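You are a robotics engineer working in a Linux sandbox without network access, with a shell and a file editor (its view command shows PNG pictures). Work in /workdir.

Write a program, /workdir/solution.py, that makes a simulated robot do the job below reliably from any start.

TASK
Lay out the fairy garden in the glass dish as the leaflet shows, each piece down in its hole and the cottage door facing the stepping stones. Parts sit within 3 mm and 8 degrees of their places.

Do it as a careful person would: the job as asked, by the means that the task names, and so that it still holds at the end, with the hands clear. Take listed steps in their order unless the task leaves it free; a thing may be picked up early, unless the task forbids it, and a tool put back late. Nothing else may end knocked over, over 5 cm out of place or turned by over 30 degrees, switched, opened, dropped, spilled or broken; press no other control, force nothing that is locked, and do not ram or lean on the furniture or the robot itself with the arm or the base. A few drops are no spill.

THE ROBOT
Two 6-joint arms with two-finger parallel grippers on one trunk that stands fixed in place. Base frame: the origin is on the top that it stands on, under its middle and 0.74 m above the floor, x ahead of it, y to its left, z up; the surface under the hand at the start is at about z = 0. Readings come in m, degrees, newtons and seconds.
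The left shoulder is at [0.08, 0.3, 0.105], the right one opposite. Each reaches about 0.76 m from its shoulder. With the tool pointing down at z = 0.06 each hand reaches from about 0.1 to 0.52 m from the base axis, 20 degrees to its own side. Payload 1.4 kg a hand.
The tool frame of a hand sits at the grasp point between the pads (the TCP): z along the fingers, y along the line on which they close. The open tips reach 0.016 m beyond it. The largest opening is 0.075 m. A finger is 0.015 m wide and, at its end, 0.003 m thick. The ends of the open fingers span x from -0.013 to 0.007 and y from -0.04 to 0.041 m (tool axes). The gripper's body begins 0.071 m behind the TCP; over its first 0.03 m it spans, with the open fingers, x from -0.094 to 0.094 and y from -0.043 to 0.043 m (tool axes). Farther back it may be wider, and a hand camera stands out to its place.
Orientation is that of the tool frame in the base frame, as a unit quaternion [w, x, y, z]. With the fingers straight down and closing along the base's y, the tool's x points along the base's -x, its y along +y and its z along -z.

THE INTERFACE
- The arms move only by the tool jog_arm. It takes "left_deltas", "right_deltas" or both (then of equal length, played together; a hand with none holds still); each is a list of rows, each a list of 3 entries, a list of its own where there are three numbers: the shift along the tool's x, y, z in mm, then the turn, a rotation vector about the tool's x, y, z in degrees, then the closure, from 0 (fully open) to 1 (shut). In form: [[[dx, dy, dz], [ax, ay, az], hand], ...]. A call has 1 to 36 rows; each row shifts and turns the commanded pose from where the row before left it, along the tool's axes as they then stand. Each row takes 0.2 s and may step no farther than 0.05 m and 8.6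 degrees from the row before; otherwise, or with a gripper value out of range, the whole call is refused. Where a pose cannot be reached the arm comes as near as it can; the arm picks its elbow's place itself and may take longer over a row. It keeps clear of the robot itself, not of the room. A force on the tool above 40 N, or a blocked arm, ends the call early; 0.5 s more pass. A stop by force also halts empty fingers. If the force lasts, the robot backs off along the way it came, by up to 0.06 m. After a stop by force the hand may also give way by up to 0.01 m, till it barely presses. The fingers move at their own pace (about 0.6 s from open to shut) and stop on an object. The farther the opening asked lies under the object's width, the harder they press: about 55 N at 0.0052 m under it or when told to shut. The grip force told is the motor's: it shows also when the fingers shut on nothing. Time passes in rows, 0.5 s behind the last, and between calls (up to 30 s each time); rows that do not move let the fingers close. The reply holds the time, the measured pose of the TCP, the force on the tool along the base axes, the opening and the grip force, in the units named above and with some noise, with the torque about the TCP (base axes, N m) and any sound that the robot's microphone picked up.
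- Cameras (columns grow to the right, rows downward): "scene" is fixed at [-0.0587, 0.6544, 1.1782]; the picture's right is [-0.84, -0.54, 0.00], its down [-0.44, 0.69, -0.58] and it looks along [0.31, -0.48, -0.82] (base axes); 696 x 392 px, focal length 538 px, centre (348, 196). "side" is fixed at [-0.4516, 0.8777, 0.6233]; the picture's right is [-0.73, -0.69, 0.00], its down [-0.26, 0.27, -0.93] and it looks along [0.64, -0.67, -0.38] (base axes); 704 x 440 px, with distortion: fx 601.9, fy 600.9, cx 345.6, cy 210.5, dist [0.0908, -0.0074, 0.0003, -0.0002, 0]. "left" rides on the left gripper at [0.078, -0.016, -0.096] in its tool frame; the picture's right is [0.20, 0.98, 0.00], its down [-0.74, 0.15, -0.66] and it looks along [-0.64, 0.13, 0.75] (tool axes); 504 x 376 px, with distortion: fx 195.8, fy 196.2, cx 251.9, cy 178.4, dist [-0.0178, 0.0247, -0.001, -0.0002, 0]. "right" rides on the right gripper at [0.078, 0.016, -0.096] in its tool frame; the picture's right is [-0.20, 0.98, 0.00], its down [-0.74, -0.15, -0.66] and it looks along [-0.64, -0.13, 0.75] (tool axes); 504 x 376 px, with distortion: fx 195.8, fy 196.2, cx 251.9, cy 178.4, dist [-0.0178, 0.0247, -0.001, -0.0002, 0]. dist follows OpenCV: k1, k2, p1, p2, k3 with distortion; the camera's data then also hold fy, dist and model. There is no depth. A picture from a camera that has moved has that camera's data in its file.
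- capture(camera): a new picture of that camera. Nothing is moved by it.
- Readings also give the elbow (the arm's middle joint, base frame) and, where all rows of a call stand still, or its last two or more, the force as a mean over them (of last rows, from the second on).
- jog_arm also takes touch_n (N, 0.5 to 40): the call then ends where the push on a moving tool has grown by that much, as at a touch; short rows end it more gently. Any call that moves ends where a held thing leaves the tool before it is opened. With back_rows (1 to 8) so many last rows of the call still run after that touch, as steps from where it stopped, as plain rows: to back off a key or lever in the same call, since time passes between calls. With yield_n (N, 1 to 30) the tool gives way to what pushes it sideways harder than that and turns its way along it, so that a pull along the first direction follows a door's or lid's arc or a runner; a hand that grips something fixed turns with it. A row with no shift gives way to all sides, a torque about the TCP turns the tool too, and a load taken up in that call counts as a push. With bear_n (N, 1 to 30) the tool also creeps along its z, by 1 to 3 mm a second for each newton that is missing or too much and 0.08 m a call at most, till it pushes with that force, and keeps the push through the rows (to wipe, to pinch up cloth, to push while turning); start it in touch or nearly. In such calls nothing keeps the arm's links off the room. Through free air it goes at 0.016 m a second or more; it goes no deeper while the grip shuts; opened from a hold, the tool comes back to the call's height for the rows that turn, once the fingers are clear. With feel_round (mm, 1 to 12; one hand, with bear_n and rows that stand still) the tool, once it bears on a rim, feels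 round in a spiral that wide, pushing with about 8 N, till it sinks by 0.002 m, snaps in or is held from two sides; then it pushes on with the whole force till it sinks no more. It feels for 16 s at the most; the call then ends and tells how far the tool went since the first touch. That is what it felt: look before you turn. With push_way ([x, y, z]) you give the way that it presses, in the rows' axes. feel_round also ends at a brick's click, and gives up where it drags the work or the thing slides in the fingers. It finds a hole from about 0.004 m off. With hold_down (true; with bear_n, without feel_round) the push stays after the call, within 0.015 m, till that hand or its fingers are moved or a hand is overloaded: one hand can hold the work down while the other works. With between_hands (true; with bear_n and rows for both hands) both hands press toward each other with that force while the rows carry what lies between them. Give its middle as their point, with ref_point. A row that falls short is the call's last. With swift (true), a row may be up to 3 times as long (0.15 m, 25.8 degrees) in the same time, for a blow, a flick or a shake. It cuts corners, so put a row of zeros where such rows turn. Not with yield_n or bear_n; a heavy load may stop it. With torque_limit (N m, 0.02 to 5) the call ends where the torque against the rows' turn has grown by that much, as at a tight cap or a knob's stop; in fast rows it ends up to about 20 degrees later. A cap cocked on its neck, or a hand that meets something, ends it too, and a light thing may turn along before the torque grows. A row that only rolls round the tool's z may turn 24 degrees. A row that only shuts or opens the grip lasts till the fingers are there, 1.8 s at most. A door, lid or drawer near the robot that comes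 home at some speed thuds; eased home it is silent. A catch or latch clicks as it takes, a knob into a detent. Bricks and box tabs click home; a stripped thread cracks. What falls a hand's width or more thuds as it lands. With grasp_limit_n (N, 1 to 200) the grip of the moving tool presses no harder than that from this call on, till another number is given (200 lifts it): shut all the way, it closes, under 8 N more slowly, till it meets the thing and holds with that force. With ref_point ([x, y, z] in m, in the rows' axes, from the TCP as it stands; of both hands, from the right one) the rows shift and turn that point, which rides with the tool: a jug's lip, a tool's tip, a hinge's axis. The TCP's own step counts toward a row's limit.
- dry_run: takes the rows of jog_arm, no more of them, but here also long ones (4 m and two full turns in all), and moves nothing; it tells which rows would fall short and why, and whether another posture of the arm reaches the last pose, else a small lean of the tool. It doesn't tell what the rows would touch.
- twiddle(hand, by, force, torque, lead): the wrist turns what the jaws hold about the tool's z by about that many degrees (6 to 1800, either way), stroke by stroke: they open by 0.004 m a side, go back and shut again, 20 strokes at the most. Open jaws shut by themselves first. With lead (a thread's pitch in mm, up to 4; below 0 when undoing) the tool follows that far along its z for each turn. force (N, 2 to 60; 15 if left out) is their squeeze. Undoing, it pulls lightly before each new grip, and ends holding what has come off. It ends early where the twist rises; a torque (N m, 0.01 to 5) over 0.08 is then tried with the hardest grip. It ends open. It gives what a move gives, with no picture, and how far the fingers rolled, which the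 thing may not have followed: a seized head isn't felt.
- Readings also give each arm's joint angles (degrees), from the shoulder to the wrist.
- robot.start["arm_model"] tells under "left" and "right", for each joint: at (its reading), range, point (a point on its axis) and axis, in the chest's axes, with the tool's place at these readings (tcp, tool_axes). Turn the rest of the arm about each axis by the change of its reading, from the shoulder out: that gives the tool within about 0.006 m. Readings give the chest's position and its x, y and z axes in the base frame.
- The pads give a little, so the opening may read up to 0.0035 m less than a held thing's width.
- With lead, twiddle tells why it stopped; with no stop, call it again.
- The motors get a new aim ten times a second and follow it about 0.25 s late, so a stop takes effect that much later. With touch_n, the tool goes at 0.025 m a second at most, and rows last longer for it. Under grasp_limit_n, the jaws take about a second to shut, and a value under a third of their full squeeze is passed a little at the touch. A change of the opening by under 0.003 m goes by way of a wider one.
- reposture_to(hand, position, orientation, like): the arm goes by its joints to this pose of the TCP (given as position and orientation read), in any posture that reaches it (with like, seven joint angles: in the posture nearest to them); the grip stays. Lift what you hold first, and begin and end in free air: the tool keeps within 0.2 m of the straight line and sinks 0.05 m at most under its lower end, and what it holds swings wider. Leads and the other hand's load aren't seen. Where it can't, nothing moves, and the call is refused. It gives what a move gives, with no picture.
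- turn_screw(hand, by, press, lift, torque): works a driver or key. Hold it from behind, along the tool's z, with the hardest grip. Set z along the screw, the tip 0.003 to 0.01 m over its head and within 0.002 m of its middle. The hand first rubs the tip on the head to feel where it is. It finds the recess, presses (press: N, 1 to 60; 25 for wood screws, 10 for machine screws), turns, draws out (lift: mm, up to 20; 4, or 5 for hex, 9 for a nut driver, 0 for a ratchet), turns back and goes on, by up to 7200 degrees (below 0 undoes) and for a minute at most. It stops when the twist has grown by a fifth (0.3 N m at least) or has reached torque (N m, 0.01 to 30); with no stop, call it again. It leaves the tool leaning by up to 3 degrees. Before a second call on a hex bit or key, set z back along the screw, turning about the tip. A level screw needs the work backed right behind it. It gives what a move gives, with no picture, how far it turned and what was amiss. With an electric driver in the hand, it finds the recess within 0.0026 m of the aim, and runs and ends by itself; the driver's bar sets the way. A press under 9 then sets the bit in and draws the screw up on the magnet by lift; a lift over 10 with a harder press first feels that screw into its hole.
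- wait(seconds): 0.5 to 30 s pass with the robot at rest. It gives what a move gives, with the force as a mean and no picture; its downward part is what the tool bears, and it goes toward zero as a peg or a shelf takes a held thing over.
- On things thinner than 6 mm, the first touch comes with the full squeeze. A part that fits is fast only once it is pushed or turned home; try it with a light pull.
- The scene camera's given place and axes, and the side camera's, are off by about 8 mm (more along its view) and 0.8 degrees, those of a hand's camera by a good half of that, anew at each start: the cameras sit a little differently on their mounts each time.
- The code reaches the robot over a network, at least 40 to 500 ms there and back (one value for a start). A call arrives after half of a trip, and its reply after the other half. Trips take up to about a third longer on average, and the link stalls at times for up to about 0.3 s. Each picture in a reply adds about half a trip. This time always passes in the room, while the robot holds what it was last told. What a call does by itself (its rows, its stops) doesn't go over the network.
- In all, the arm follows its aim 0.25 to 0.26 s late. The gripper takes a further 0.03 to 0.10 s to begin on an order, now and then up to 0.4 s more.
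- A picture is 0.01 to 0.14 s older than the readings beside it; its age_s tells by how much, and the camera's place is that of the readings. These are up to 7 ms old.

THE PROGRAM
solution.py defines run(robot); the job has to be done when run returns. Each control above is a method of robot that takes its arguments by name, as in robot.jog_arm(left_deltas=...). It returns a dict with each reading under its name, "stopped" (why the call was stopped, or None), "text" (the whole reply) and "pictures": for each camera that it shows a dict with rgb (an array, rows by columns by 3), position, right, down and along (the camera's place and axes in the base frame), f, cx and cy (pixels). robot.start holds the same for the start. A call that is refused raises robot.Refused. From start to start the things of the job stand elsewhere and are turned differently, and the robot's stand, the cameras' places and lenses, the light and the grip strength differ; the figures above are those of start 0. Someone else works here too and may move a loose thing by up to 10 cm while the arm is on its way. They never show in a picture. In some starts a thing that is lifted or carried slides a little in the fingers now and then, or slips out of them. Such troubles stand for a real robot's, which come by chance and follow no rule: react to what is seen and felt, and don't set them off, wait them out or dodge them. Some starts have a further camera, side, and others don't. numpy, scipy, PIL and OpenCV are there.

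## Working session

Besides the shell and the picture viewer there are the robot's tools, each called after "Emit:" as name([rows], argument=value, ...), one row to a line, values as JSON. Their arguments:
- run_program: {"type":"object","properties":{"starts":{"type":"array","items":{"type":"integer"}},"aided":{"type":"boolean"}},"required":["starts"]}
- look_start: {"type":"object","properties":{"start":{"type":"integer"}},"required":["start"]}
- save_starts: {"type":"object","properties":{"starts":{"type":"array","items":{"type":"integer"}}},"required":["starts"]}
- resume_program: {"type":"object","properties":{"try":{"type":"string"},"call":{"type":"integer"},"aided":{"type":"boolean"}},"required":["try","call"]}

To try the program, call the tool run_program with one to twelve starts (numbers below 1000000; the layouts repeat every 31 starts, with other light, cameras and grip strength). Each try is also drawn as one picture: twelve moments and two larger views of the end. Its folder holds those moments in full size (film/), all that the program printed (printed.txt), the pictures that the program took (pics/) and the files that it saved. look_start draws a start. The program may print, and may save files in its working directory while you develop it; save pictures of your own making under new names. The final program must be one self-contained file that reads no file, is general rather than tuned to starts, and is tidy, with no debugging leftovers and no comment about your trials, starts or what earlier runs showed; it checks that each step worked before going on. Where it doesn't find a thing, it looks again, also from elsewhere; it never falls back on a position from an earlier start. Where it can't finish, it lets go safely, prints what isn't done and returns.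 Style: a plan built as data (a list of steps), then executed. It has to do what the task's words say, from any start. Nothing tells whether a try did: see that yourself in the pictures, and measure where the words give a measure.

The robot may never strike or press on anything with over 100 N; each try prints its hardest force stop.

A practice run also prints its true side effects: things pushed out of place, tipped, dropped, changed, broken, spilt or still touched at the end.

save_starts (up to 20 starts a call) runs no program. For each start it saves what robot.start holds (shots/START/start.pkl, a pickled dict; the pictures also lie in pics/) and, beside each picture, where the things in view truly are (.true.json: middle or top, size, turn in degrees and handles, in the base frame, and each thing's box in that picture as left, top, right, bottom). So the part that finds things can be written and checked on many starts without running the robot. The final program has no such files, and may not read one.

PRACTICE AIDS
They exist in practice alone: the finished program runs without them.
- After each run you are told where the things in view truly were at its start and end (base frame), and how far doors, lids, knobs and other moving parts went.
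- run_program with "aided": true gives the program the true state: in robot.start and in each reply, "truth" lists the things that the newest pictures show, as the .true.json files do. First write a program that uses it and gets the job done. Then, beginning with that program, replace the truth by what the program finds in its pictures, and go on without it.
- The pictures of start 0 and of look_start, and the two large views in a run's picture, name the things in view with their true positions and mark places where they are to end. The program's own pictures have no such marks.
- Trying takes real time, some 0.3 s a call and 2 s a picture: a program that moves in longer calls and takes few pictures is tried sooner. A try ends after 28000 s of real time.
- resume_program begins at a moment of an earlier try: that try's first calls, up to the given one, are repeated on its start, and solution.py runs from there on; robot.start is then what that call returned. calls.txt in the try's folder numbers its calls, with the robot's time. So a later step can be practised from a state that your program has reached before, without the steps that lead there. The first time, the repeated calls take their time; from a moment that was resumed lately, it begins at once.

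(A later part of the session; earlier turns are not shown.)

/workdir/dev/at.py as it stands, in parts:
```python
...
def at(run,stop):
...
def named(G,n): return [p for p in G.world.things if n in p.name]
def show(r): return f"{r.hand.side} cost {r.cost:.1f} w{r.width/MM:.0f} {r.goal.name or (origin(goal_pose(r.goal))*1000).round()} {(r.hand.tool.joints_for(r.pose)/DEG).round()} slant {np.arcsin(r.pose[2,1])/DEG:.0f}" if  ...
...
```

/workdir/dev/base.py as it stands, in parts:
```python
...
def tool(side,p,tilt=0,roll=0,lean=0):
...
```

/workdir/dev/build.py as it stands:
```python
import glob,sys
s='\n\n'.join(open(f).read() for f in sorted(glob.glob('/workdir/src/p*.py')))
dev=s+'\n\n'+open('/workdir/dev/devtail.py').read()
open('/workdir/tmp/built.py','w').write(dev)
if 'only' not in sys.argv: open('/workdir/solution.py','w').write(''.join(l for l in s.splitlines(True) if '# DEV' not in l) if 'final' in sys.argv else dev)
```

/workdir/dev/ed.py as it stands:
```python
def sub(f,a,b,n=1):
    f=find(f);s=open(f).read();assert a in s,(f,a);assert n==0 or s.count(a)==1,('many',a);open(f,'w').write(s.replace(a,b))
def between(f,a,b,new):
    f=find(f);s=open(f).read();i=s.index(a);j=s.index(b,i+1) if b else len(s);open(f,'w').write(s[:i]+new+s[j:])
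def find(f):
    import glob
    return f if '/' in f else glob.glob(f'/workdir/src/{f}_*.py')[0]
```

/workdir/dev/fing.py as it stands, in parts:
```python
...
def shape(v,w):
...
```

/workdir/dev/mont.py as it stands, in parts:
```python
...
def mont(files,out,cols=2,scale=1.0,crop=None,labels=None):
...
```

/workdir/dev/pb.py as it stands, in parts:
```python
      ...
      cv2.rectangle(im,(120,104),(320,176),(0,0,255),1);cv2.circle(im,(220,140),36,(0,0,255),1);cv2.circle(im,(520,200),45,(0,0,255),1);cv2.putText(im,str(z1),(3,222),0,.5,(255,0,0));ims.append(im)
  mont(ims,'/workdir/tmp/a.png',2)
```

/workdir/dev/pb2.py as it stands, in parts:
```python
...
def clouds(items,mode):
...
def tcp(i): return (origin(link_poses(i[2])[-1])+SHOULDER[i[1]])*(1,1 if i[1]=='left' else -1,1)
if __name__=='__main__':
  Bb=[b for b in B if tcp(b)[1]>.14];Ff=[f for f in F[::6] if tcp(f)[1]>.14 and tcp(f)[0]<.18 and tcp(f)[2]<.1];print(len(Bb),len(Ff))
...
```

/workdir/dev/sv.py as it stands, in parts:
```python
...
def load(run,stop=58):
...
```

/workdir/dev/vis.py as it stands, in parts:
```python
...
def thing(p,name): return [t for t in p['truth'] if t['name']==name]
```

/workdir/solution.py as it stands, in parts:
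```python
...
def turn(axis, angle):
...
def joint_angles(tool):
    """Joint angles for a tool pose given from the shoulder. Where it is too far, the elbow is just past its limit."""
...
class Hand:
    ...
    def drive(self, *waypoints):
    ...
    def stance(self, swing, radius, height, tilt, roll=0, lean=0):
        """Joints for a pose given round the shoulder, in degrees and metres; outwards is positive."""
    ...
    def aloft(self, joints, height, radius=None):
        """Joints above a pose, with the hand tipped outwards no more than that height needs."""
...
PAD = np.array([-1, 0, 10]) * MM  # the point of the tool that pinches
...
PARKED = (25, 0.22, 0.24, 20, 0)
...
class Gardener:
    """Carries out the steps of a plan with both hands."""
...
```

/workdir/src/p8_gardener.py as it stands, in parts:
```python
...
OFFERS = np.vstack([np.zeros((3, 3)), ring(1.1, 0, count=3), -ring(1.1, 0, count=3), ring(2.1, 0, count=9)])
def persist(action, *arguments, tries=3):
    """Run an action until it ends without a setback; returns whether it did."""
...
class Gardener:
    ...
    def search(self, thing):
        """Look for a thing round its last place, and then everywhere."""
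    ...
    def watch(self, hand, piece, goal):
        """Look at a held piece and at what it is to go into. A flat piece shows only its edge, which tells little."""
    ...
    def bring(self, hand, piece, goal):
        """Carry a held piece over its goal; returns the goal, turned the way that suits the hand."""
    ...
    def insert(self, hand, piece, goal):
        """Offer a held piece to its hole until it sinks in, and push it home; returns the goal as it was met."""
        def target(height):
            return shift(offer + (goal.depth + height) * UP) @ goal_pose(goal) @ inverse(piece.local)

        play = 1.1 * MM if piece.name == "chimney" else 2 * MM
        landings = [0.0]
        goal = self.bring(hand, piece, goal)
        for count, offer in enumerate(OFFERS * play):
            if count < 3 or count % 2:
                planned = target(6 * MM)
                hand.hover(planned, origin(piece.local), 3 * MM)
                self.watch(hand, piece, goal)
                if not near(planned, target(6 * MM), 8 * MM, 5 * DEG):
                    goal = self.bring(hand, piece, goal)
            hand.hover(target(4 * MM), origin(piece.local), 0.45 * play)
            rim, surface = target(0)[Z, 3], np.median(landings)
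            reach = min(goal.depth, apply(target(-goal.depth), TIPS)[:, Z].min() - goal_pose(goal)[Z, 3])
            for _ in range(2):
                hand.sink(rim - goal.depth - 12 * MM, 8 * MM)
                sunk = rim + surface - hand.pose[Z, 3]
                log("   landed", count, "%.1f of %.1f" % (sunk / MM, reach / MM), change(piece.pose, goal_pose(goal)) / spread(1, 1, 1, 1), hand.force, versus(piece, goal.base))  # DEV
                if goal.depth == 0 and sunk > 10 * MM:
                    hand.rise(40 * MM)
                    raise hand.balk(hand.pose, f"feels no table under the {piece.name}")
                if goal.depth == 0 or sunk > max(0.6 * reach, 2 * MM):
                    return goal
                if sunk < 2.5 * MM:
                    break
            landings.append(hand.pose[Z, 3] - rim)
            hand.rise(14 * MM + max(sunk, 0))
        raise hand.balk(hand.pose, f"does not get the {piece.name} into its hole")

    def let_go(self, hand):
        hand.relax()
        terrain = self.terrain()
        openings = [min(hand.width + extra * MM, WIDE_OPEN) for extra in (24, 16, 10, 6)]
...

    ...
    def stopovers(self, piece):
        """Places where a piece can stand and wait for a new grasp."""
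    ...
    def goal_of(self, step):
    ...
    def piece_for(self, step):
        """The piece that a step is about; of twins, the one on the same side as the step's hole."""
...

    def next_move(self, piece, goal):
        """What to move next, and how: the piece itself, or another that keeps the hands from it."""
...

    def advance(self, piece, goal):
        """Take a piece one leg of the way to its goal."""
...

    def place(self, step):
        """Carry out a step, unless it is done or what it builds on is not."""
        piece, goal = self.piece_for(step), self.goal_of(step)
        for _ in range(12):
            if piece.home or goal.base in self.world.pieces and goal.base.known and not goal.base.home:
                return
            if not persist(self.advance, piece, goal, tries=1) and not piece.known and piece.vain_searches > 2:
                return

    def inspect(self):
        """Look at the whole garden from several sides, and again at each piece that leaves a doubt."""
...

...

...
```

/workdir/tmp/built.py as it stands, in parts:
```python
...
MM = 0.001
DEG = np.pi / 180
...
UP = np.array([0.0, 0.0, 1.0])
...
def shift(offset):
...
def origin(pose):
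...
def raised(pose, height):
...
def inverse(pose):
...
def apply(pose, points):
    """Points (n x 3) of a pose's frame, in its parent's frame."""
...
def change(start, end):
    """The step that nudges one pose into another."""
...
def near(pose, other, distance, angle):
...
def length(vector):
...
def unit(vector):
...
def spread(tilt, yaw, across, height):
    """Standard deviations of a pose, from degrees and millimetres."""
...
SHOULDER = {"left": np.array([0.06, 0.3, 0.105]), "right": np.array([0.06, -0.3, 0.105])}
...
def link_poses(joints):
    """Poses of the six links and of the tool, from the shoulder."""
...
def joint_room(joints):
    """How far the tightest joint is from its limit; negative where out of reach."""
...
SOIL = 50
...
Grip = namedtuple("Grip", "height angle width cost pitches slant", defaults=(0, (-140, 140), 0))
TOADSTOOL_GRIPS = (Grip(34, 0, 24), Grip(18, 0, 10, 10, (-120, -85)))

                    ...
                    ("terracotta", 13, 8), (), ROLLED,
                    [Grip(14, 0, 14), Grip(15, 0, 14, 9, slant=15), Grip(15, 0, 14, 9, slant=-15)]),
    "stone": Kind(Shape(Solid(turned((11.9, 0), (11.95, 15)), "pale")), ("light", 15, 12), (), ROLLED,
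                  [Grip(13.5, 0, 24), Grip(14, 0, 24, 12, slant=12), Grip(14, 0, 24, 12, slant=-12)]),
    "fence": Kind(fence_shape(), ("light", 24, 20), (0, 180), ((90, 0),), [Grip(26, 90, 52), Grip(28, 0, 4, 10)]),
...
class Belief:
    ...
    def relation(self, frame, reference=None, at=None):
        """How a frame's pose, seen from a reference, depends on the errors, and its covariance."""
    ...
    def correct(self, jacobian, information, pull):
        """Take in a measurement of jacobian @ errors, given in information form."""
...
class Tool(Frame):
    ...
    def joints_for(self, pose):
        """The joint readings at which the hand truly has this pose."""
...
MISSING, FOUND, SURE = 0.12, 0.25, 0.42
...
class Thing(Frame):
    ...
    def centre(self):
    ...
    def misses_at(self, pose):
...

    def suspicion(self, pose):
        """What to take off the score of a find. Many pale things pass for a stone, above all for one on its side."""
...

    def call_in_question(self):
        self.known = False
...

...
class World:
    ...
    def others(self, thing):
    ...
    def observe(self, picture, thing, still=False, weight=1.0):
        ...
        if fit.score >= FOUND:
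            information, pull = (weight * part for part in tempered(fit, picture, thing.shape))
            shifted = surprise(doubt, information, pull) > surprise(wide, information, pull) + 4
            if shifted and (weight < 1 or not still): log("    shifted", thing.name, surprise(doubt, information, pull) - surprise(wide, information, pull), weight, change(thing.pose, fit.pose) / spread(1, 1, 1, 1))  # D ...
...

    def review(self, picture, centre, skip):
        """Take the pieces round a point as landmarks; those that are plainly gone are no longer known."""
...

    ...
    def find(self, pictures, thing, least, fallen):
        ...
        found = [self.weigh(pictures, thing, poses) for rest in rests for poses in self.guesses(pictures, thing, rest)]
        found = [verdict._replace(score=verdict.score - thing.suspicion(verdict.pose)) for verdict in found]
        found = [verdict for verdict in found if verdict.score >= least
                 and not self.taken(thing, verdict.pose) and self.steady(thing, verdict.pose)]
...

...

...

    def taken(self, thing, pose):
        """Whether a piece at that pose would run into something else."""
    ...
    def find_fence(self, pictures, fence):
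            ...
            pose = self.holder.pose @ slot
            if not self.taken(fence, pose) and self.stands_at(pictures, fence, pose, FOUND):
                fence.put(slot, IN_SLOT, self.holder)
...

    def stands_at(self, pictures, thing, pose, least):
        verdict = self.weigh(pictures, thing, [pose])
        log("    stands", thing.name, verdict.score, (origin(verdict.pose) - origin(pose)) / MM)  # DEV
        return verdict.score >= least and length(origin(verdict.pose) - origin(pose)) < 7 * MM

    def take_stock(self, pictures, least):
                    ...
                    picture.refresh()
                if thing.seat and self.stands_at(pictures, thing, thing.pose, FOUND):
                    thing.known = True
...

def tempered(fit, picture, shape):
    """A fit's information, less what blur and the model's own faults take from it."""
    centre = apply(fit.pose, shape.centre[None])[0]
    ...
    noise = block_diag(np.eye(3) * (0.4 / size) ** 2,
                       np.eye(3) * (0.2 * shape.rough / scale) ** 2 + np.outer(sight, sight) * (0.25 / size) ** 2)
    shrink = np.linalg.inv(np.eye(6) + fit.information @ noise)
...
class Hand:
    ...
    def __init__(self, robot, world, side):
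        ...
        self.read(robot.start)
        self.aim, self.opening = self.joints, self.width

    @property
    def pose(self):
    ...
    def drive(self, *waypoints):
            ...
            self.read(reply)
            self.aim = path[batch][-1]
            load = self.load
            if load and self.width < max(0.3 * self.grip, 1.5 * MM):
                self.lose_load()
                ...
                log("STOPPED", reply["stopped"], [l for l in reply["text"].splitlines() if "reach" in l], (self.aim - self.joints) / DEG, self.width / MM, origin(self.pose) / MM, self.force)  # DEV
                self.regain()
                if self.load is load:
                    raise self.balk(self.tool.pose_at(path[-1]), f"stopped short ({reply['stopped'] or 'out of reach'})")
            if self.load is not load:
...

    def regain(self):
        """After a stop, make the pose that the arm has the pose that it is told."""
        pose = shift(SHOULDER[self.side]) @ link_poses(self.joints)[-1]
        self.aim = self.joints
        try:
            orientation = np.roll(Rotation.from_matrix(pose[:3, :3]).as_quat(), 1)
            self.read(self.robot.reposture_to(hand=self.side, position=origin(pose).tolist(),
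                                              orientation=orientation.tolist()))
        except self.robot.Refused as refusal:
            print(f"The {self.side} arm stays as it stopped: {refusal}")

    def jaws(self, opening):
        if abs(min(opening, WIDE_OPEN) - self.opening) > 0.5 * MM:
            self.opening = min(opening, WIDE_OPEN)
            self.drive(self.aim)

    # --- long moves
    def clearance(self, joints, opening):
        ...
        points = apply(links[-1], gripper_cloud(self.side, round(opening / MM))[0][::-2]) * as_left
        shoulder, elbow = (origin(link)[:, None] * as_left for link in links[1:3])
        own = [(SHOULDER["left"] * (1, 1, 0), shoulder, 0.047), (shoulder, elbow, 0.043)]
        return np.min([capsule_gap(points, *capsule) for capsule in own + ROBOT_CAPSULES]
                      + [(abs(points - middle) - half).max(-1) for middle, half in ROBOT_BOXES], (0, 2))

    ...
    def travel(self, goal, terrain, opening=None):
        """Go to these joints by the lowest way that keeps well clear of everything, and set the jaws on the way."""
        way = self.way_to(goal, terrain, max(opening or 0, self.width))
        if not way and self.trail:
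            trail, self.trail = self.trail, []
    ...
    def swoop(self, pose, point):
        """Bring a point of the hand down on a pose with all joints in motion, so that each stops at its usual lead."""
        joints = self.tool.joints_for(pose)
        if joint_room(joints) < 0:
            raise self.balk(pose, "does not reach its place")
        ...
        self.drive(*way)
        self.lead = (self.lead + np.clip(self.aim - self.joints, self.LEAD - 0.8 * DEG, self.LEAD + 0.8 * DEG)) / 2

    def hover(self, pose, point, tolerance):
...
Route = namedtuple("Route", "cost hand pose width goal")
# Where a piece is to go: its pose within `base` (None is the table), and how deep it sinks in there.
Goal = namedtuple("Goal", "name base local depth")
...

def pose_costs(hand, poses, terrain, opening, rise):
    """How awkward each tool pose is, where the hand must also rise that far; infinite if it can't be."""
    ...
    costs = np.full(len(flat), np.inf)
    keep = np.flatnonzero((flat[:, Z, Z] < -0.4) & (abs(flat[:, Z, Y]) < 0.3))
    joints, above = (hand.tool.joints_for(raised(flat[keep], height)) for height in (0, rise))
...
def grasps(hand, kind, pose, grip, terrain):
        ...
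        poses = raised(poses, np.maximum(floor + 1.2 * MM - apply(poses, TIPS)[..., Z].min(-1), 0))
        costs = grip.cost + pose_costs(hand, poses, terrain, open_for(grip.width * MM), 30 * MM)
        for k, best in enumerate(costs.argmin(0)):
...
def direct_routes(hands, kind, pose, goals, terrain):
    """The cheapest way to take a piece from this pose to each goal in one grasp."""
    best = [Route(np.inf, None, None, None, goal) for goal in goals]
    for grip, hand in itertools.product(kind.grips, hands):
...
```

```bash
cd /workdir/dev; cat > /tmp/e.py <<'E'
from ed import *
# arm links against the mast and the other arm
sub('p6','''        shoulder, elbow = (origin(link)[:, None] * as_left for link in links[1:3])
        own = [(SHOULDER["left"] * (1, 1, 0), shoulder, 0.047), (shoulder, elbow, 0.043)]
        return np.min([capsule_gap(points, *capsule) for capsule in own + ROBOT_CAPSULES]
''','''        shoulder, elbow, wrist = (origin(link)[:, None] * as_left for link in links[1:4])
        forearm = elbow + (wrist - elbow) * np.linspace(0, 1, 9)[:, None]
        own = [(SHOULDER["left"] * (1, 1, 0), shoulder, 0.047), (shoulder, elbow, 0.043)]
        return np.min([capsule_gap(points, *capsule).min(1) for capsule in own + ROBOT_CAPSULES]
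                      + [capsule_gap(forearm, *capsule).min(1) - 0.05 for capsule in ROBOT_CAPSULES]
''')
sub('p6',"+ [(abs(points - middle) - half).max(-1) for middle, half in ROBOT_BOXES], (0, 2))","+ [(abs(points - middle) - half).max(-1).min(1) for middle, half in ROBOT_BOXES], 0)")
# the aim can go astray near the robot
sub('p6','''        self.aim, self.opening = self.joints, self.width
''','''        self.aim, self.opening = self.joints, self.width
        self.astray = False  # whether the robot may have cut rows short, so that `aim` is not what it follows
''')
sub('p6','''            self.aim = path[batch][-1]
''','''            self.aim = path[batch][-1]
            self.astray |= self.clearance(np.array(path[batch]), self.width).min() < 25 * MM
''')
sub('p6','''                self.regain()
                if self.load is load:''','''                self.aim, self.astray = self.joints, True
                self.regain()
                if self.load is load:''')
between('p6','    def regain(self):','    def jaws(self','''    def regain(self):
        """If the aim may be astray, make the pose that the arm has the pose that it is told."""
        if not self.astray:
            return
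        pose = shift(SHOULDER[self.side]) @ link_poses(self.joints)[-1]
        orientation = np.roll(Rotation.from_matrix(pose[:3, :3]).as_quat(), 1)
        try:
            reply = self.robot.reposture_to(hand=self.side, position=origin(pose).tolist(), orientation=orientation.tolist())
        except self.robot.Refused:
            log("regain refused")  # DEV
            return
        self.aim, self.astray = self.joints, False
        self.read(reply)
        log("   regained", (self.aim - self.joints) / DEG)  # DEV

''')
sub('p6','''        way = self.way_to(goal, terrain, max(opening or 0, self.width))
        if not way and self.trail:''','''        self.regain()
        way = self.way_to(goal, terrain, max(opening or 0, self.width))
        if not way and self.trail:''')
sub('p6','''        joints = self.tool.joints_for(pose)
        if joint_room(joints) < 0:''','''        self.regain()
        joints = self.tool.joints_for(pose)
        if joint_room(joints) < 0:''')
sub('p6','''        self.lead = (self.lead + np.clip(self.aim - self.joints, self.LEAD - 0.8 * DEG, self.LEAD + 0.8 * DEG)) / 2
''','''        unusual = self.aim - self.joints - self.LEAD
        self.astray |= abs(unusual).max() > 1.3 * DEG
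        self.lead = (self.lead + self.LEAD + unusual.clip(-DEG, DEG)) / 2
''')
# held pieces: bearing from the picture, height from touch
sub('p5','''def tempered(fit, picture, shape):
    """A fit's information, less what blur and the model's own faults take from it."""''','''def tempered(fit, picture, shape, blur=0.25):
    """A fit's information, less what the model's faults take from it, and a blur (px) of the apparent size."""''')
sub('p5',"(0.25 / size) ** 2)","(blur / size) ** 2)")
sub('p5','''            information, pull = (weight * part for part in tempered(fit, picture, thing.shape))
''','''            # A held piece always shows the same side, so the error of its apparent size does not average out.
            information, pull = (weight * part for part in tempered(fit, picture, thing.shape, 1.2 if thing.held else 0.25))
''')
sub('p5','''    def review(self, picture, centre, skip):''','''    def feel(self, piece, base, excess):
        """Learn from a touch that a held piece is that much lower than believed over its base."""
        information = np.diag([0, 0, 0, 0, 0, (0.8 * MM) ** -2])
        self.belief.correct(self.belief.relation(piece, base)[0], information, -excess * information[5])

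    def review(self, picture, centre, skip):''')
between('p8','''        def target(height):''','''    def let_go(''','''        def target(height):
            return shift(offer - drift + (goal.depth + height) * UP) @ goal_pose(goal) @ inverse(piece.local)

        play = 1.1 * MM if piece.name == "chimney" else 2 * MM
        drift = np.zeros(3)  # how the hand veers on its way down
        goal = self.bring(hand, piece, goal)
        for count, offer in enumerate(OFFERS * play):
            if count < 3 or count % 2:
                planned = target(6 * MM)
                hand.hover(planned, origin(piece.local), 3 * MM)
                self.watch(hand, piece, goal)
                if not near(planned, target(6 * MM), 8 * MM, 5 * DEG):
                    goal = self.bring(hand, piece, goal)
            hand.hover(target(4 * MM), origin(piece.local), 0.45 * play)
            rim = target(0)[Z, 3]
            reach = min(goal.depth, apply(target(-goal.depth), TIPS)[:, Z].min() - goal_pose(goal)[Z, 3])
            for _ in range(2):
                hand.sink(rim - goal.depth - 12 * MM, 8 * MM)
                sunk = rim - hand.pose[Z, 3]
                log("   landed", count, "%.1f of %.1f" % (sunk / MM, reach / MM), change(piece.pose, goal_pose(goal)) / spread(1, 1, 1, 1), hand.force, versus(piece, goal.base))  # DEV
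                if goal.depth == 0 and sunk > 10 * MM:
                    hand.rise(40 * MM)
                    raise hand.balk(hand.pose, f"feels no table under the {piece.name}")
                if goal.depth == 0 or sunk > max(0.6 * reach, 2 * MM):
                    return goal
                if sunk < 2.5 * MM:
                    break
            drift += 0.35 * (origin(piece.pose) - origin(goal_pose(goal)) - offer).clip(-3 * MM, 3 * MM) * (1, 1, 0)
            self.world.feel(piece, goal.base, -np.clip(sunk, -4 * MM, 3 * MM))
            hand.rise(14 * MM + max(sunk, 0))
        self.retry = False
        raise hand.balk(hand.pose, f"does not get the {piece.name} into its hole")

''')
# far finds, fences in their slots
sub('p5','''        found = [verdict._replace(score=verdict.score - thing.suspicion(verdict.pose)) for verdict in found]
''','''        found = [verdict._replace(score=verdict.score - self.suspicion(thing, verdict.pose)) for verdict in found]
''')
between('p5','    def suspicion(self, pose):','    def call_in_question','')
sub('p5','''    def taken(self, thing, pose):''','''    def suspicion(self, thing, pose):
        """What to take off the score of a find.

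        Many pale things pass for a stone, above all for one on its side; what lies far from the dish is hardly of this kit.
        """
        astray = max(length(origin(pose) - self.dish.centre) - 0.52, 0) if thing in self.pieces else 0
        return 0.07 * thing.misses_at(pose) + 0.1 * (thing.name == "stone") * (1 + (pose[Z, Z] < 0.9)) + astray

    def taken(self, thing, pose):''')
sub('p5',"self.stands_at(pictures, fence, pose, FOUND)","self.stands_at(pictures, fence, pose, 13 * MM)")
sub('p5',"self.stands_at(pictures, thing, thing.pose, FOUND)","self.stands_at(pictures, thing, thing.pose, 7 * MM)")
sub('p5',"def stands_at(self, pictures, thing, pose, least):","def stands_at(self, pictures, thing, pose, tolerance):")
sub('p5',"verdict.score >= least and length(origin(verdict.pose) - origin(pose)) < 7 * MM","verdict.score >= FOUND and length(origin(verdict.pose) - origin(pose)) < tolerance")
# steeper slants
sub('p7',"def pose_costs(hand, poses, terrain, opening, rise):","def pose_costs(hand, poses, terrain, opening, rise, slant=0):")
sub('p7',"(abs(flat[:, Z, Y]) < 0.3))","(abs(flat[:, Z, Y]) < 0.3 + abs(slant)))")
sub('p7',"open_for(grip.width * MM), 30 * MM)","open_for(grip.width * MM), 30 * MM, grip.slant * DEG)")
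sub('p2b','''[Grip(14, 0, 14), Grip(15, 0, 14, 9, slant=15), Grip(15, 0, 14, 9, slant=-15)]),''','''[Grip(14, 0, 14), *(Grip(15, 0, 14, 6 + abs(slant) / 5, slant=slant) for slant in SLANTS)]),''')
sub('p2b','''[Grip(13.5, 0, 24), Grip(14, 0, 24, 12, slant=12), Grip(14, 0, 24, 12, slant=-12)]),''','''[Grip(13.5, 0, 24), *(Grip(14, 0, 24, 12, slant=slant) for slant in SLANTS[:2])]),''')
sub('p2b','''TOADSTOOL_GRIPS =''','''SLANTS = (13, -13, 26, -26)
TOADSTOOL_GRIPS =''')
# clearing the way
between('p8','    def next_move(self','    def advance(self','''    def ready(self, goal):
        """Whether what a goal builds on is in its place, for all that is known."""
        return goal.base is self.world.dish or goal.base.home or not goal.base.known

    def way_aside(self, piece, point, terrain):
        """The best route that takes a piece to a free place well away from a point."""
        places = [place for place in self.stopovers(piece) if length(origin(goal_pose(place)) - point) > 0.125]
        routes = direct_routes(self.hands, piece.kind, piece.pose, places, terrain)
        return min(routes, key=lambda route: route.cost, default=NO_ROUTE)

    def next_move(self, piece, goal):
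        """What to move next, and how: the piece itself, or one of the fewest others that keep the hands from it."""
        def route_without(others):
            terrain = self.terrain(piece, *others)
            if self.ready(goal):
                return plan_route(self.hands, piece, goal, terrain, self.stopovers)
            return self.way_aside(piece, piece.centre, terrain)

        def distance(other):
            return min(length(other.centre - point) for point in (piece.centre, origin(goal_pose(goal))))

        in_the_way = self.world.riders(piece)
        if not in_the_way:
            route = route_without([])
            if route.hand:
                return piece, route
            crowd = [other for other in self.world.others(piece) if other in self.world.pieces and distance(other) < 0.12]
            crowd.sort(key=lambda other: (other.home, distance(other)))
            in_the_way = crowd if crowd and route_without(crowd).hand else []
            for spared in in_the_way[::-1]:
                rest = [other for other in in_the_way if other is not spared]
                in_the_way = rest if rest and route_without(rest).hand else in_the_way
        for other in in_the_way:
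            top = [other, *self.world.riders(other)][-1]
            route = self.way_aside(top, piece.centre, self.terrain(top))
            if route.hand:
                return top, route
        piece.call_in_question()
        raise Setback(f"no hand can take the {piece.name} where it lies")

''')
between('p8','    def place(self','    def inspect(self','''    def place(self, step):
        """Carry out a step. While what it builds on is not ready, its piece is only taken off the dish."""
        piece, goal = self.piece_for(step), self.goal_of(step)
        for _ in range(12):
            if piece.home or not self.ready(goal) and self.world.support(piece.centre[None], piece)[0] < SOIL * MM:
                return
            if not persist(self.advance, piece, goal, tries=1) and not piece.known and piece.vain_searches > 2:
                return

''')
sub('p7','''# Where a piece is to go''','''NO_ROUTE = Route(np.inf, None, None, None, None)
# Where a piece is to go''')
sub('p7',"best = [Route(np.inf, None, None, None, goal) for goal in goals]","best = [NO_ROUTE] * len(goals)")
E
PYTHONPATH=. python /tmp/e.py && python build.py only && cat > e5.py <<'E'
from at import *
G=at('021_start14',336);p=named(G,'chimney')[0];p.known=True;st=PLAN[5];goal=G.goal_of(st)
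for k in range(4):
    t=time.time();q,r=G.next_move(p,goal);print(q.name,show(r),time.time()-t);q.put(goal_pose(r.goal),np.zeros(6))
    if q is p: break
print(G.world.support(np.array([[.3,.2,0]]),p),SOIL*MM)
G=at('021_start5',227);p=named(G,'chimney')[0];goal=G.goal_of(st);T=G.terrain(p);h=G.hands[1]
for g in p.kind.grips:
    o=[(h.clearance(h.tool.joints_for(raised(x.pose,np.array([0,.03]))),.031).min()*1000,x.cost) for x in grasps(h,p.kind,p.pose,g,T)];print(g.slant,np.round(sorted(o)[-4:]).tolist())
for k in range(4):
    q,r=G.next_move(p,goal);print(show(r),r.hand.clearance(r.hand.tool.joints_for(raised(r.pose,np.array([0,.03,.05]))),.031)*1000);r.hand.shunned.append(r.pose)
E
python e5.py
```

```text
roof left cost 0.1 w52 [280. -10.   0.] [-17.  13.  95.  66.   0. -16.] slant 0 3.383941411972046
cottage left cost 0.0 w44 [400. 490.   0.] [-17.  17.  95.  66.   2. -15.] slant -0 17.34307074546814
chimney left cost 0.7 w14 [140. -10.   0.] [-15.   6. 110.  59.  -0. -39.] slant -1 2.7933545112609863
[0.05] 0.05
0 [[-7.0, 15.0], [-6.0, 17.0], [-5.0, 17.0], [-4.0, 6.0]]
13 []
-13 [[-5.0, 14.0], [-5.0, 15.0], [-5.0, 14.0], [-5.0, 14.0]]
26 []
-26 [[-10.0, 28.0], [-9.0, 28.0], [-9.0, 28.0]]
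right cost 10.6 w14 roof peg [-22. -15. 148.  62.  11. -29.] slant 0 [-4.39 -4.2  -4.48]
right cost 24.8 w14 roof peg [-37. -11. 145.  64.   2. -44.] slant 13 [-4.84 -4.6  -0.76]
right cost 31.9 w14 roof peg [-31. -18. 148.  62.   8. -27.] slant 0 [-7.16 -2.42 -1.19]
right cost 37.2 w14 roof peg [ -8.   1. 147.  63.  16. -24.] slant 0 [-9.7  -9.32 -4.97]
```

```bash
cd /workdir/dev; python build.py final; cat >> ../solution.py <<'E'


import pickle,re
def run(robot):
    g=Gardener(robot,PLAN)
    for h in g.hands: h.drive(h.aloft(h.joints,0.17),h.stance(*PARKED))
    rng=np.random.default_rng(int(abs(robot.start['left_position'][0])*1e5));out=[]
    for h in g.hands:
        n=0;h.jaws(.031)
        while n<300:
            y=.37 if n<150 or n>=250 else rng.uniform(.19,.42)
            T=shift([.17,y*h.mirror,.015])@turn(Z,rng.uniform(-50,50)*DEG)@turn(Y,np.pi+rng.uniform(-10,38)*DEG)@turn(X,rng.choice([0,0,13,-13,26,-26])*DEG)@shift(-PAD)
            Q=joint_angles(shift(-SHOULDER[h.side])@shift(np.outer(np.r_[0,-.015,np.linspace(-.03,-.076,24)],(1,0,0)))@T)
            if not joint_room(Q).min()>2*DEG or h.clearance(Q[:3],h.width).min()<0: continue
            if y==.37 and h.clearance(Q[12:13],h.width)[0]<-.012: continue
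            V=raised(T,.09);V[0,3]=.25;m=joint_angles(shift(-SHOULDER[h.side])@V)
            m[5]=Q[0,5]
            if not joint_room(m)>2*DEG: continue
            Q=np.vstack([np.linspace(h.aim,m,7)[:-1],np.linspace(m,Q[0],6)[:-1],Q])
            P=link_poses(Q)[-1];st=change(np.eye(4),inverse(P[:-1])@P[1:]);c=1-h.opening/.075
            try: r=robot.dry_run(**{h.side+'_deltas':[[(x[3:]/MM).tolist(),(x[:3]/DEG).tolist(),c] for x in st]})['text']
            except robot.Refused as e: r='refused '+str(e)
            out.append((h.side,Q,(c,h.width),r));n+=1
            if n==250: h.jaws(.022)
    pickle.dump(out,open('probe.pkl','wb'))
E
```

```text
(no output)
```

Emit:
run_program(starts=[5], aided=true)

```text
start 5: the program ran to its end; ended at 122 s after 606 calls; force stops 0; side effects: none; picture: runs/022_start5/film.png
truly, at the start (base frame, m): planting dish middle [0.255, 0.1, 0.028], turned -90.0 degrees; stepping stone middle [0.148, 0.336, 0.008], turned -147.0 degrees; stepping stone middle [0.255, 0.44, 0.008], turned -58.0 degrees; toy pond middle [0.406, 0.207, 0.008], turned 178.0 degrees; moss plug middle [0.156, 0.453, 0.018], turned 169.0 degrees; toy cottage middle [0.115, 0.158, 0.021], turned 71.0 degrees; button fern middle [0.396, 0.112, 0.041], turned -63.0 degrees; button fern middle [0.347, 0.406, 0.041], turned -38.0 degrees; red toadstool middle [0.172, -0.124, 0.023], turned -51.0 degrees; red toadstool middle [0.186, -0.227, 0.023], turned 180.0 degrees; yellow toadstool middle [0.408, 0.04, 0.023], turned 110.0 degrees; picket fence middle [0.282, -0.227, 0.03], turned -30.0 degrees; picket fence middle [0.264, -0.257, 0.03], turned -30.0 degrees; cottage roof middle [0.033, -0.12, 0.021], turned -130.0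 degrees; chimney pot middle [0.108, -0.37, 0.01], turned 49.0 degrees; glass tube middle [0.345, -0.397, 0.066], turned -90.0 degrees
truly, at the end (base frame, m): planting dish middle [0.255, 0.1, 0.028], turned -90.0 degrees; stepping stone middle [0.148, 0.336, 0.008], turned -147.0 degrees; stepping stone middle [0.255, 0.44, 0.008], turned -58.0 degrees; toy pond middle [0.406, 0.207, 0.008], turned 178.0 degrees; moss plug middle [0.156, 0.453, 0.018], turned 169.0 degrees; toy cottage middle [0.115, 0.158, 0.021], turned 71.0 degrees; button fern middle [0.396, 0.112, 0.041], turned -63.0 degrees; button fern middle [0.347, 0.406, 0.041], turned -38.0 degrees; red toadstool middle [0.172, -0.124, 0.023], turned -51.0 degrees; red toadstool middle [0.186, -0.227, 0.023], turned 180.0 degrees; yellow toadstool middle [0.408, 0.04, 0.023], turned 110.0 degrees; picket fence middle [0.282, -0.227, 0.03], turned -30.0 degrees; picket fence middle [0.264, -0.257, 0.03], turned -30.0 degrees; cottage roof middle [0.033, -0.12, 0.021], turned -130.0 degrees; chimney pot middle [0.108, -0.37, 0.01], turned 49.0 degrees; glass tube middle [0.345, -0.397, 0.066], turned -90.0 degrees
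```

```bash
cd /workdir/dev; python build.py; cat > pb6.py <<'E'
from at import *
import re,collections
G=at('021_start5',227);H={h.side:h for h in G.hands}
p=named(G,'chimney')[0];h=H['right'];q,r=G.next_move(p,G.goal_of(PLAN[5]));print(p.centre*1000,apply(shift(SHOULDER['right'])@link_poses(h.tool.joints_for(r.pose))[-1],PAD[None])*1000)
o=[]
for side,Q,c,r in pickle.load(open('/workdir/runs/022_start5/probe.pkl','rb')):
    m=re.search(r'\(row (\d+): ([^;]*); short by ([\d.]+)',r);k=int(m[1]) if m else 37
    if k<12: continue
    T=shift(SHOULDER[side])@link_poses(Q[k-1])[-1];mi=H[side].mirror;P=apply(T,PAD[None])[0]*(1,mi,1)
    o.append((P[0]*1000,P[1]*1000,c[1]*1000,mi,np.arctan2(-T[1,0]*mi,-T[0,0])/DEG,np.arcsin(T[2,0])/DEG,np.arcsin(T[2,1])*mi/DEG,H[side].clearance(Q[k-1:k],c[1])[0]*1000,float(m[3])*1000 if m else 0))
o=np.array(o);print(len(o),np.percentile(o[:,7],[0,5,25,50,75,95,100]),collections.Counter(o[:,8]))
a=o[abs(o[:,1]-370)<.1];np.set_printoptions(precision=0);print('x y w side yaw pitch slant clr');print(a[np.argsort(a[:,0])][:32,:8])
E
python pb6.py
```

```text
[ 110.84 -365.95    9.86] [[ 104.44 -374.57   10.39]]
584 [-43.95 -24.27 -11.38  -0.45   1.81   7.46  15.3 ] Counter({np.float64(4.0): 193, np.float64(0.0): 176, np.float64(3.0): 95, np.float64(5.0): 88, np.float64(15.0): 7, np.float64(13.0): 4, np.float64(10.0): 4, np.float64(12.0): 4, np.float64(14.0): 3, np.float64(8.0): 3, np.float64(11.0): 2, np.float64(6.0): 2, np.float64(7.0): 2, np.float64(9.0): 1})
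x y w side yaw pitch slant clr
[[ 94. 370.  30.   1. -13.  -0.  -0. -24.]
 [ 94. 370.  30.   1.  -3.  -0. -13. -12.]
 [ 94. 370.  22.  -1.  -3.  -2. -13. -12.]
 [ 94. 370.  22.   1.  -6.   2. -13. -12.]
 [ 94. 370.  30.   1.  12.   4. -26. -16.]
 [ 94. 370.  30.   1.  -2.  -5. -13. -13.]
 [ 94. 370.  22.  -1.  -6.  -4. -13. -13.]
 [ 94. 370.  30.   1.  -5.   6. -13. -12.]
 [ 94. 370.  30.   1.  -1.  12. -13. -12.]
 [ 94. 370.  22.   1.  18.  -4. -26. -18.]
 [ 94. 370.  30.   1.  -3.   1. -13. -11.]
 [ 94. 370.  30.   1.  -2.   5. -13. -11.]
 [ 94. 370.  22.   1.   6.   1. -26. -13.]
 [ 94. 370.  31.  -1.  42.   4.  26. -23.]
 [ 94. 370.  31.  -1.   5.   2. -26. -13.]
 [ 94. 370.  30.   1.   3.  -2. -13. -12.]
 [ 94. 370.  31.  -1.   9.  -2. -26. -15.]
 [ 94. 370.  22.   1.  -4.   4. -13. -12.]
 [ 94. 370.  22.  -1.  16.  11. -25. -15.]
 [ 94. 370.  22.   1. -16.  -2.  -0. -20.]
 [ 94. 370.  31.  -1.  15.  -1. -26. -17.]
 [ 94. 370.  22.   1.   2. -10. -13. -15.]
 [ 94. 370.  30.   1.   8.  -4. -26. -15.]
 [ 94. 370.  22.  -1.  16.  -9. -26. -19.]
 [ 94. 370.  31.  -1.  -1.   8. -13. -11.]
 [ 94. 370.  22.   1.   2.  11. -13. -13.]
 [ 94. 370.  30.   1.   5.   4. -26. -13.]
 [ 94. 370.  30.   1.  49.   0.  26. -22.]
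 [ 94. 370.  30.   1.   8.   1. -26. -14.]
 [ 94. 370.  30.   1.   4.   4. -13. -12.]
 [ 94. 370.  30.   1.  15.  10. -26. -16.]
 [ 94. 370.  30.   1.  23.  14. -25. -19.]]
```

```bash
cd /workdir/dev; sed -i "s|^B=\[\];F=|D+=[(55,)+x for x in pickle.load(open('/workdir/runs/022_start5/probe.pkl','rb'))]\nB=[];F=|" pb.py; cat > pb7.py <<'E'
from pb2 import *
def TT(items):
    T=np.array([shift(SHOULDER[i[1]])@link_poses(i[2])[-1] for i in items]);m=np.array([i[1]=='right' for i in items]);S=np.diag([1,-1,1,1.]);T[m]=S@T[m]@S;return T
if __name__=='__main__':
  Ff=[f for f in F if tcp(f)[1]>.14 and tcp(f)[0]<.2 and f[3][1]<.035];Bb=[b for b in B if tcp(b)[1]>.14 and b[3][1]<.035];print(len(Ff),len(Bb))
  TF,TB=inverse(TT(Ff)),inverse(TT(Bb));ims=[];pts=gripper_cloud('left',31)[0]
  for z in (0,-.025,-.05,-.07,-.09,-.11):
    im=np.full((330,380,3),255,np.uint8)
    for T,c in((TB,(0,0,255)),(TF,(120,120,120))):
        a=apply(T,np.array([[.06,.3,0]]))[:,0];d=T[:,:3,2];t=(z-a[:,2])/d[:,2];p=(a+d*t[:,None])[(t>0)&(t<.13)]
        for u in p: cv2.circle(im,(int(190+u[0]*1000),int(165-u[1]*1000)),1 if c[0]==0 else 0,c,-1)
    for u in pts[abs(pts[:,2]-z)<.012]: cv2.circle(im,(int(190+u[0]*1000),int(165-u[1]*1000)),2,(255,0,0),-1)
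    cv2.putText(im,str(z),(3,15),0,.5,(255,0,0));ims.append(im)
  mont(ims,'/workdir/tmp/a.png',3)
E
python pb7.py
```

```text
14654 507
```

View /workdir/tmp/a.png

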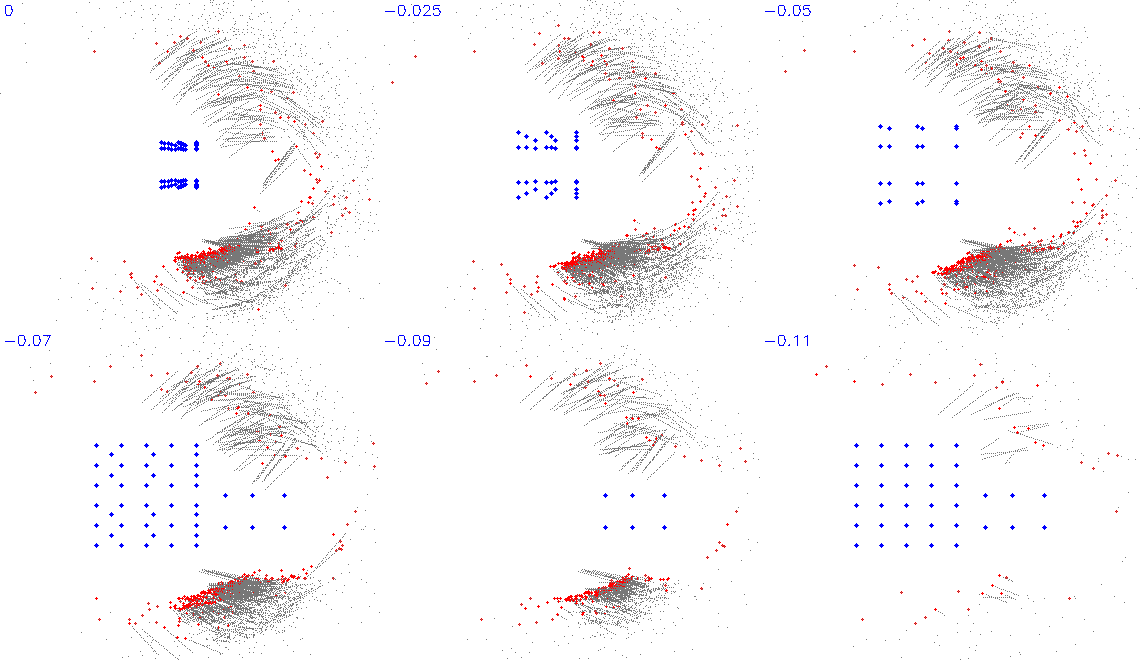

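```bash
cd /workdir/dev; cat > e5.py <<'E'
from at import *
import re,collections
G=at('021_start5',227);H={h.side:h for h in G.hands};C=collections.Counter();o=[]
for side,Q,c,r in pickle.load(open('/workdir/runs/022_start5/probe.pkl','rb')):
    C[re.sub(r'[-\d.]+(, [-\d.]+)*','#',r)[:150]]+=1
    if 'every row' in r:
        T=shift(SHOULDER[side])@link_poses(Q[-1])[-1];mi=H[side].mirror;P=apply(T,PAD[None])[0]*(1,mi,1)
        o.append((H[side].clearance(Q[-1:],c[1])[0]*1000,P[0]*1000,P[1]*1000,mi,np.arctan2(-T[1,0]*mi,-T[0,0])/DEG,np.arcsin(T[2,0])/DEG,np.arcsin(T[2,1])*mi/DEG,*Q[-1]/DEG,*(apply(T,origin(H[side].mount)[None])[0]*1000)))
print(C);np.set_printoptions(precision=0);print(np.array(sorted(o))[:8])
E
python e5.py
```

```text
Counter({"right hand would fall short: row # (row #: the arm would meet the robot's body; short by # m and # degrees; no clear posture reaches the last pose fro": 213, "left hand would fall short: row # (row #: the arm would meet the robot's body; short by # m and # degrees; no clear posture reaches the last pose from": 211, 'every row is in reach': 176})
[[ -44.   94.  262.    1.   43.   18.   -0.   14.  -29.  155.   70.    8.  -27.   73.  221.  141.]
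 [ -41.   94.  245.    1.   14.    7.  -13.   -1.  -42.  157.   69.   14.  -15.   28.  237.  131.]
 [ -40.   94.  273.    1.   37.   16.   -0.   15.  -28.  154.   69.    6.  -21.   67.  233.  140.]
 [ -40.   94.  264.   -1.   28.   13.   -0.   -1.  -32.  154.   69.   -6.   26.   54. -225.  136.]
 [ -37.   94.  255.   -1.   27.   15.   -0.    3.  -29.  153.   68.   -7.   29.   57. -219.  138.]
 [ -37.   94.  245.    1.   16.   13.  -13.    3.  -34.  156.   68.   16.  -13.   41.  238.  138.]
 [ -36.   94.  236.   -1.    5.    2.  -13.   15.  -47.  157.   68.  -13.   20.   18. -238.  125.]
 [ -36.   94.  258.    1.    6.    3.   -0.  -23.  -41.  154.   69.    1.  -29.   23.  235.  126.]]
```

```bash
cd /workdir/dev; cat > pb8.py <<'E'
from pb2 import *
Bb=[b for b in B if tcp(b)[1]>.14];Ff=[f for f in F[::9] if tcp(f)[1]>.14 and tcp(f)[0]<.18 and tcp(f)[2]<.1]
def prep(items):
    P=clouds(items,'w');U=np.array([[(origin(link_poses(i[2])[k])+SHOULDER[i[1]])*(1,1 if i[1]=='left' else -1,1) for k in (1,2)] for i in items])
    e=unit((U[:,:1]-(.06,.3,0))*(1,1,0));f=np.cross(UP,e);Q=P-(.06,.3,0);L=np.stack([(Q*e).sum(-1),(Q*f).sum(-1),Q[...,2]],-1)
    g=unit(U[:,1:]-U[:,:1]);h=np.cross(f,g);R=P-U[:,:1];M=np.stack([(R*h).sum(-1),(R*f).sum(-1),(R*g).sum(-1)],-1)
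    return np.array([Q,L,M],np.float32)*1000
SB,SF=prep(Bb),prep(Ff);n=SB.shape[2];pts=gripper_cloud('left',40)[0]
part=np.r_[np.zeros(n-102,int),np.ones(60,int),np.full(30,2),np.full(12,3)];part[(part==0)&(pts[:,2]<-.012)]=4
def sd(d): return length(np.maximum(d,0))+np.minimum(d.max(-1),0)
def feats(S):
    Q,L,M=S
    D=[sd(abs(Q)-(36,100,10)),sd(np.stack([length(Q[...,:2])-36,Q[...,2]-60],-1)),sd(abs(L-(10,0,100))-(40,35,35)),sd(abs(M-(0,0,130))-(25,30,150))]
    return np.array([d[:,part==k].min(1) for d in D for k in range(5)]).T
FB,FF=feats(SB),feats(SF);N=[a+'-'+b for a in('plate','base','l1','l2') for b in('tip','body','wrist','cam','fing')]
if __name__=='__main__':
  print(len(FB),len(FF))
  for k,nm in enumerate(N):
    lo=np.percentile(FF[:,k],[0,.3,2]);print(nm,lo.round(),'blocked near floor',(FB[:,k]<lo[1]+3).sum())
E
python pb8.py
```

```text
870 2636
plate-tip [-8. -6. -2.] blocked near floor 2
plate-body [36. 47. 59.] blocked near floor 14
plate-wrist [ 89. 116. 129.] blocked near floor 14
plate-cam [12. 48. 71.] blocked near floor 4
plate-fing [ 8. 16. 21.] blocked near floor 25
base-tip [-12.  -3.  18.] blocked near floor 0
base-body [ 9. 21. 33.] blocked near floor 7
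base-wrist [71. 81. 99.] blocked near floor 7
base-cam [19. 29. 47.] blocked near floor 1
base-fing [-10.  -2.  15.] blocked near floor 0
l1-tip [11. 18. 26.] blocked near floor 52
l1-body [-26. -19.  -8.] blocked near floor 0
l1-wrist [ 6. 17. 33.] blocked near floor 5
l1-cam [-29. -15.  -1.] blocked near floor 1
l1-fing [-23. -15.  -2.] blocked near floor 0
l2-tip [16. 23. 36.] blocked near floor 38
l2-body [-13.  -9.  -1.] blocked near floor 0
l2-wrist [17. 33. 48.] blocked near floor 5
l2-cam [-16.  -8.   3.] blocked near floor 15
l2-fing [-12.  -3.   7.] blocked near floor 0
```

```bash
cd /workdir/dev; python build.py final; cat >> ../solution.py <<'E'


import pickle,re
def run(robot):
    g=Gardener(robot,PLAN)
    for h in g.hands: h.drive(h.aloft(h.joints,0.17),h.stance(*PARKED))
    rng=np.random.default_rng(int(abs(robot.start['left_position'][0])*1e5));out=[]
    for h in g.hands:
        n=0;h.jaws(.031)
        while n<420:
            mast=n%4==0
            p=np.array([rng.uniform(-.04,.1),rng.uniform(-.1,.12)*h.mirror,rng.uniform(.012,.09)]) if mast else np.array([rng.uniform(.03,.17),rng.uniform(.14,.46)*h.mirror,rng.choice([.015,rng.uniform(.012,.09)])])
            T=shift(p)@turn(Z,rng.uniform(0,7))@turn(Y,np.pi+rng.uniform(-25,38)*DEG)@turn(X,rng.choice([0,0,0,0,13,-13,26,-26])*DEG)@shift(-PAD)
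            out_=unit(unit((p-(0 if mast else SHOULDER[h.side]))*(1,1,0))+(.5,0,0))
            d=unit(out_+UP*rng.choice([0,1,4]))
            Q=joint_angles(shift(-SHOULDER[h.side])@shift(np.outer([.08,.04,0],d))@T)
            if not joint_room(Q).min()>2*DEG: continue
            C=h.clearance(Q,h.width)
            if C[:2].min()<0 or not -.035<C[2]<.015: continue
            V=raised(T,.13-p[2]);V[0,3]=.25;m=joint_angles(shift(-SHOULDER[h.side])@V)
            m[5]=Q[0,5]
            if not joint_room(m)>2*DEG: continue
            Q=np.vstack([np.linspace(h.aim,m,7)[:-1],np.linspace(m,Q[0],6)[:-1],Q])
            P=link_poses(Q)[-1];st=change(np.eye(4),inverse(P[:-1])@P[1:]);c=1-h.opening/.075
            try: r=robot.dry_run(**{h.side+'_deltas':[[(x[3:]/MM).tolist(),(x[:3]/DEG).tolist(),c] for x in st]})['text']
            except robot.Refused as e: r='refused '+str(e)
            out.append((h.side,Q,(c,h.width),r));n+=1
            if n==260: h.jaws(.065)
    pickle.dump(out,open('probe.pkl','wb'))
E
```

```text
(no output)
```

Emit:
run_program(starts=[5,13], aided=true)

```text
start 5: the program ran to its end; ended at 164 s after 846 calls; force stops 0; side effects: none; picture: runs/023_start5/film.png
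truly, at the start (base frame, m): planting dish middle [0.255, 0.1, 0.028], turned -90.0 degrees; stepping stone middle [0.148, 0.336, 0.008], turned -147.0 degrees; stepping stone middle [0.255, 0.44, 0.008], turned -58.0 degrees; toy pond middle [0.406, 0.207, 0.008], turned 178.0 degrees; moss plug middle [0.156, 0.453, 0.018], turned 169.0 degrees; toy cottage middle [0.115, 0.158, 0.021], turned 71.0 degrees; button fern middle [0.396, 0.112, 0.041], turned -63.0 degrees; button fern middle [0.347, 0.406, 0.041], turned -38.0 degrees; red toadstool middle [0.172, -0.124, 0.023], turned -51.0 degrees; red toadstool middle [0.186, -0.227, 0.023], turned 180.0 degrees; yellow toadstool middle [0.408, 0.04, 0.023], turned 110.0 degrees; picket fence middle [0.282, -0.227, 0.03], turned -30.0 degrees; picket fence middle [0.264, -0.257, 0.03], turned -30.0 degrees; cottage roof middle [0.033, -0.12, 0.021], turned -130.0 degrees; chimney pot middle [0.108, -0.37, 0.01], turned 49.0 degrees; glass tube middle [0.345, -0.397, 0.066], turned -90.0 degrees
truly, at the end (base frame, m): planting dish middle [0.255, 0.1, 0.028], turned -90.0 degrees; stepping stone middle [0.148, 0.336, 0.008], turned -147.0 degrees; stepping stone middle [0.255, 0.44, 0.008], turned -58.0 degrees; toy pond middle [0.406, 0.207, 0.008], turned 178.0 degrees; moss plug middle [0.156, 0.453, 0.018], turned 169.0 degrees; toy cottage middle [0.115, 0.158, 0.021], turned 71.0 degrees; button fern middle [0.396, 0.112, 0.041], turned -63.0 degrees; button fern middle [0.347, 0.406, 0.041], turned -38.0 degrees; red toadstool middle [0.172, -0.124, 0.023], turned -51.0 degrees; red toadstool middle [0.186, -0.227, 0.023], turned 180.0 degrees; yellow toadstool middle [0.408, 0.04, 0.023], turned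 110.0 degrees; picket fence middle [0.282, -0.227, 0.03], turned -30.0 degrees; picket fence middle [0.264, -0.257, 0.03], turned -30.0 degrees; cottage roof middle [0.033, -0.12, 0.021], turned -130.0 degrees; chimney pot middle [0.108, -0.37, 0.01], turned 49.0 degrees; glass tube middle [0.345, -0.397, 0.066], turned -90.0 degrees

start 13: the program ran to its end; ended at 188 s after 846 calls; force stops 0; side effects: none; picture: runs/023_start13/film.png
truly, at the start (base frame, m): planting dish middle [0.255, 0.1, 0.028], turned -90.0 degrees; stepping stone middle [0.116, 0.147, 0.008], turned -59.0 degrees; stepping stone middle [0.489, 0.476, 0.008], turned -59.0 degrees; toy pond middle [0.277, 0.403, 0.008], turned -15.0 degrees; moss plug middle [0.395, 0.044, 0.018], turned 171.0 degrees; toy cottage middle [0.236, -0.318, 0.021], turned 46.0 degrees; button fern middle [0.363, 0.398, 0.041], turned -100.0 degrees; button fern middle [0.185, 0.334, 0.041], turned 104.0 degrees; red toadstool middle [0.152, -0.112, 0.023], turned 88.0 degrees; red toadstool middle [0.394, -0.013, 0.023], turned 60.0 degrees; yellow toadstool middle [0.435, -0.303, 0.023], turned -48.0 degrees; picket fence middle [0.334, -0.22, 0.03], turned 5.0 degrees; picket fence middle [0.338, -0.255, 0.03], turned 5.0 degrees; cottage roof middle [0.089, -0.141, 0.021], turned 37.0 degrees; glass tube middle [0.345, -0.397, 0.066], turned -90.0 degrees; glass tube middle [0.345, -0.441, 0.066], turned -90.0 degrees
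truly, at the end (base frame, m): planting dish middle [0.255, 0.1, 0.028], turned -90.0 degrees; stepping stone middle [0.116, 0.147, 0.008], turned -59.0 degrees; stepping stone middle [0.489, 0.476, 0.008], turned -59.0 degrees; toy pond middle [0.277, 0.403, 0.008], turned -15.0 degrees; moss plug middle [0.395, 0.044, 0.018], turned 171.0 degrees; toy cottage middle [0.236, -0.318, 0.021], turned 46.0 degrees; button fern middle [0.363, 0.398, 0.041], turned -100.0 degrees; button fern middle [0.185, 0.334, 0.041], turned 104.0 degrees; red toadstool middle [0.152, -0.112, 0.023], turned 88.0 degrees; red toadstool middle [0.394, -0.013, 0.023], turned 60.0 degrees; yellow toadstool middle [0.435, -0.303, 0.023], turned -48.0 degrees; picket fence middle [0.334, -0.22, 0.03], turned 5.0 degrees; picket fence middle [0.338, -0.255, 0.03], turned 5.0 degrees; cottage roof middle [0.089, -0.141, 0.021], turned 37.0 degrees; glass tube middle [0.345, -0.397, 0.066], turned -90.0 degrees; glass tube middle [0.345, -0.441, 0.066], turned -90.0 degrees
```

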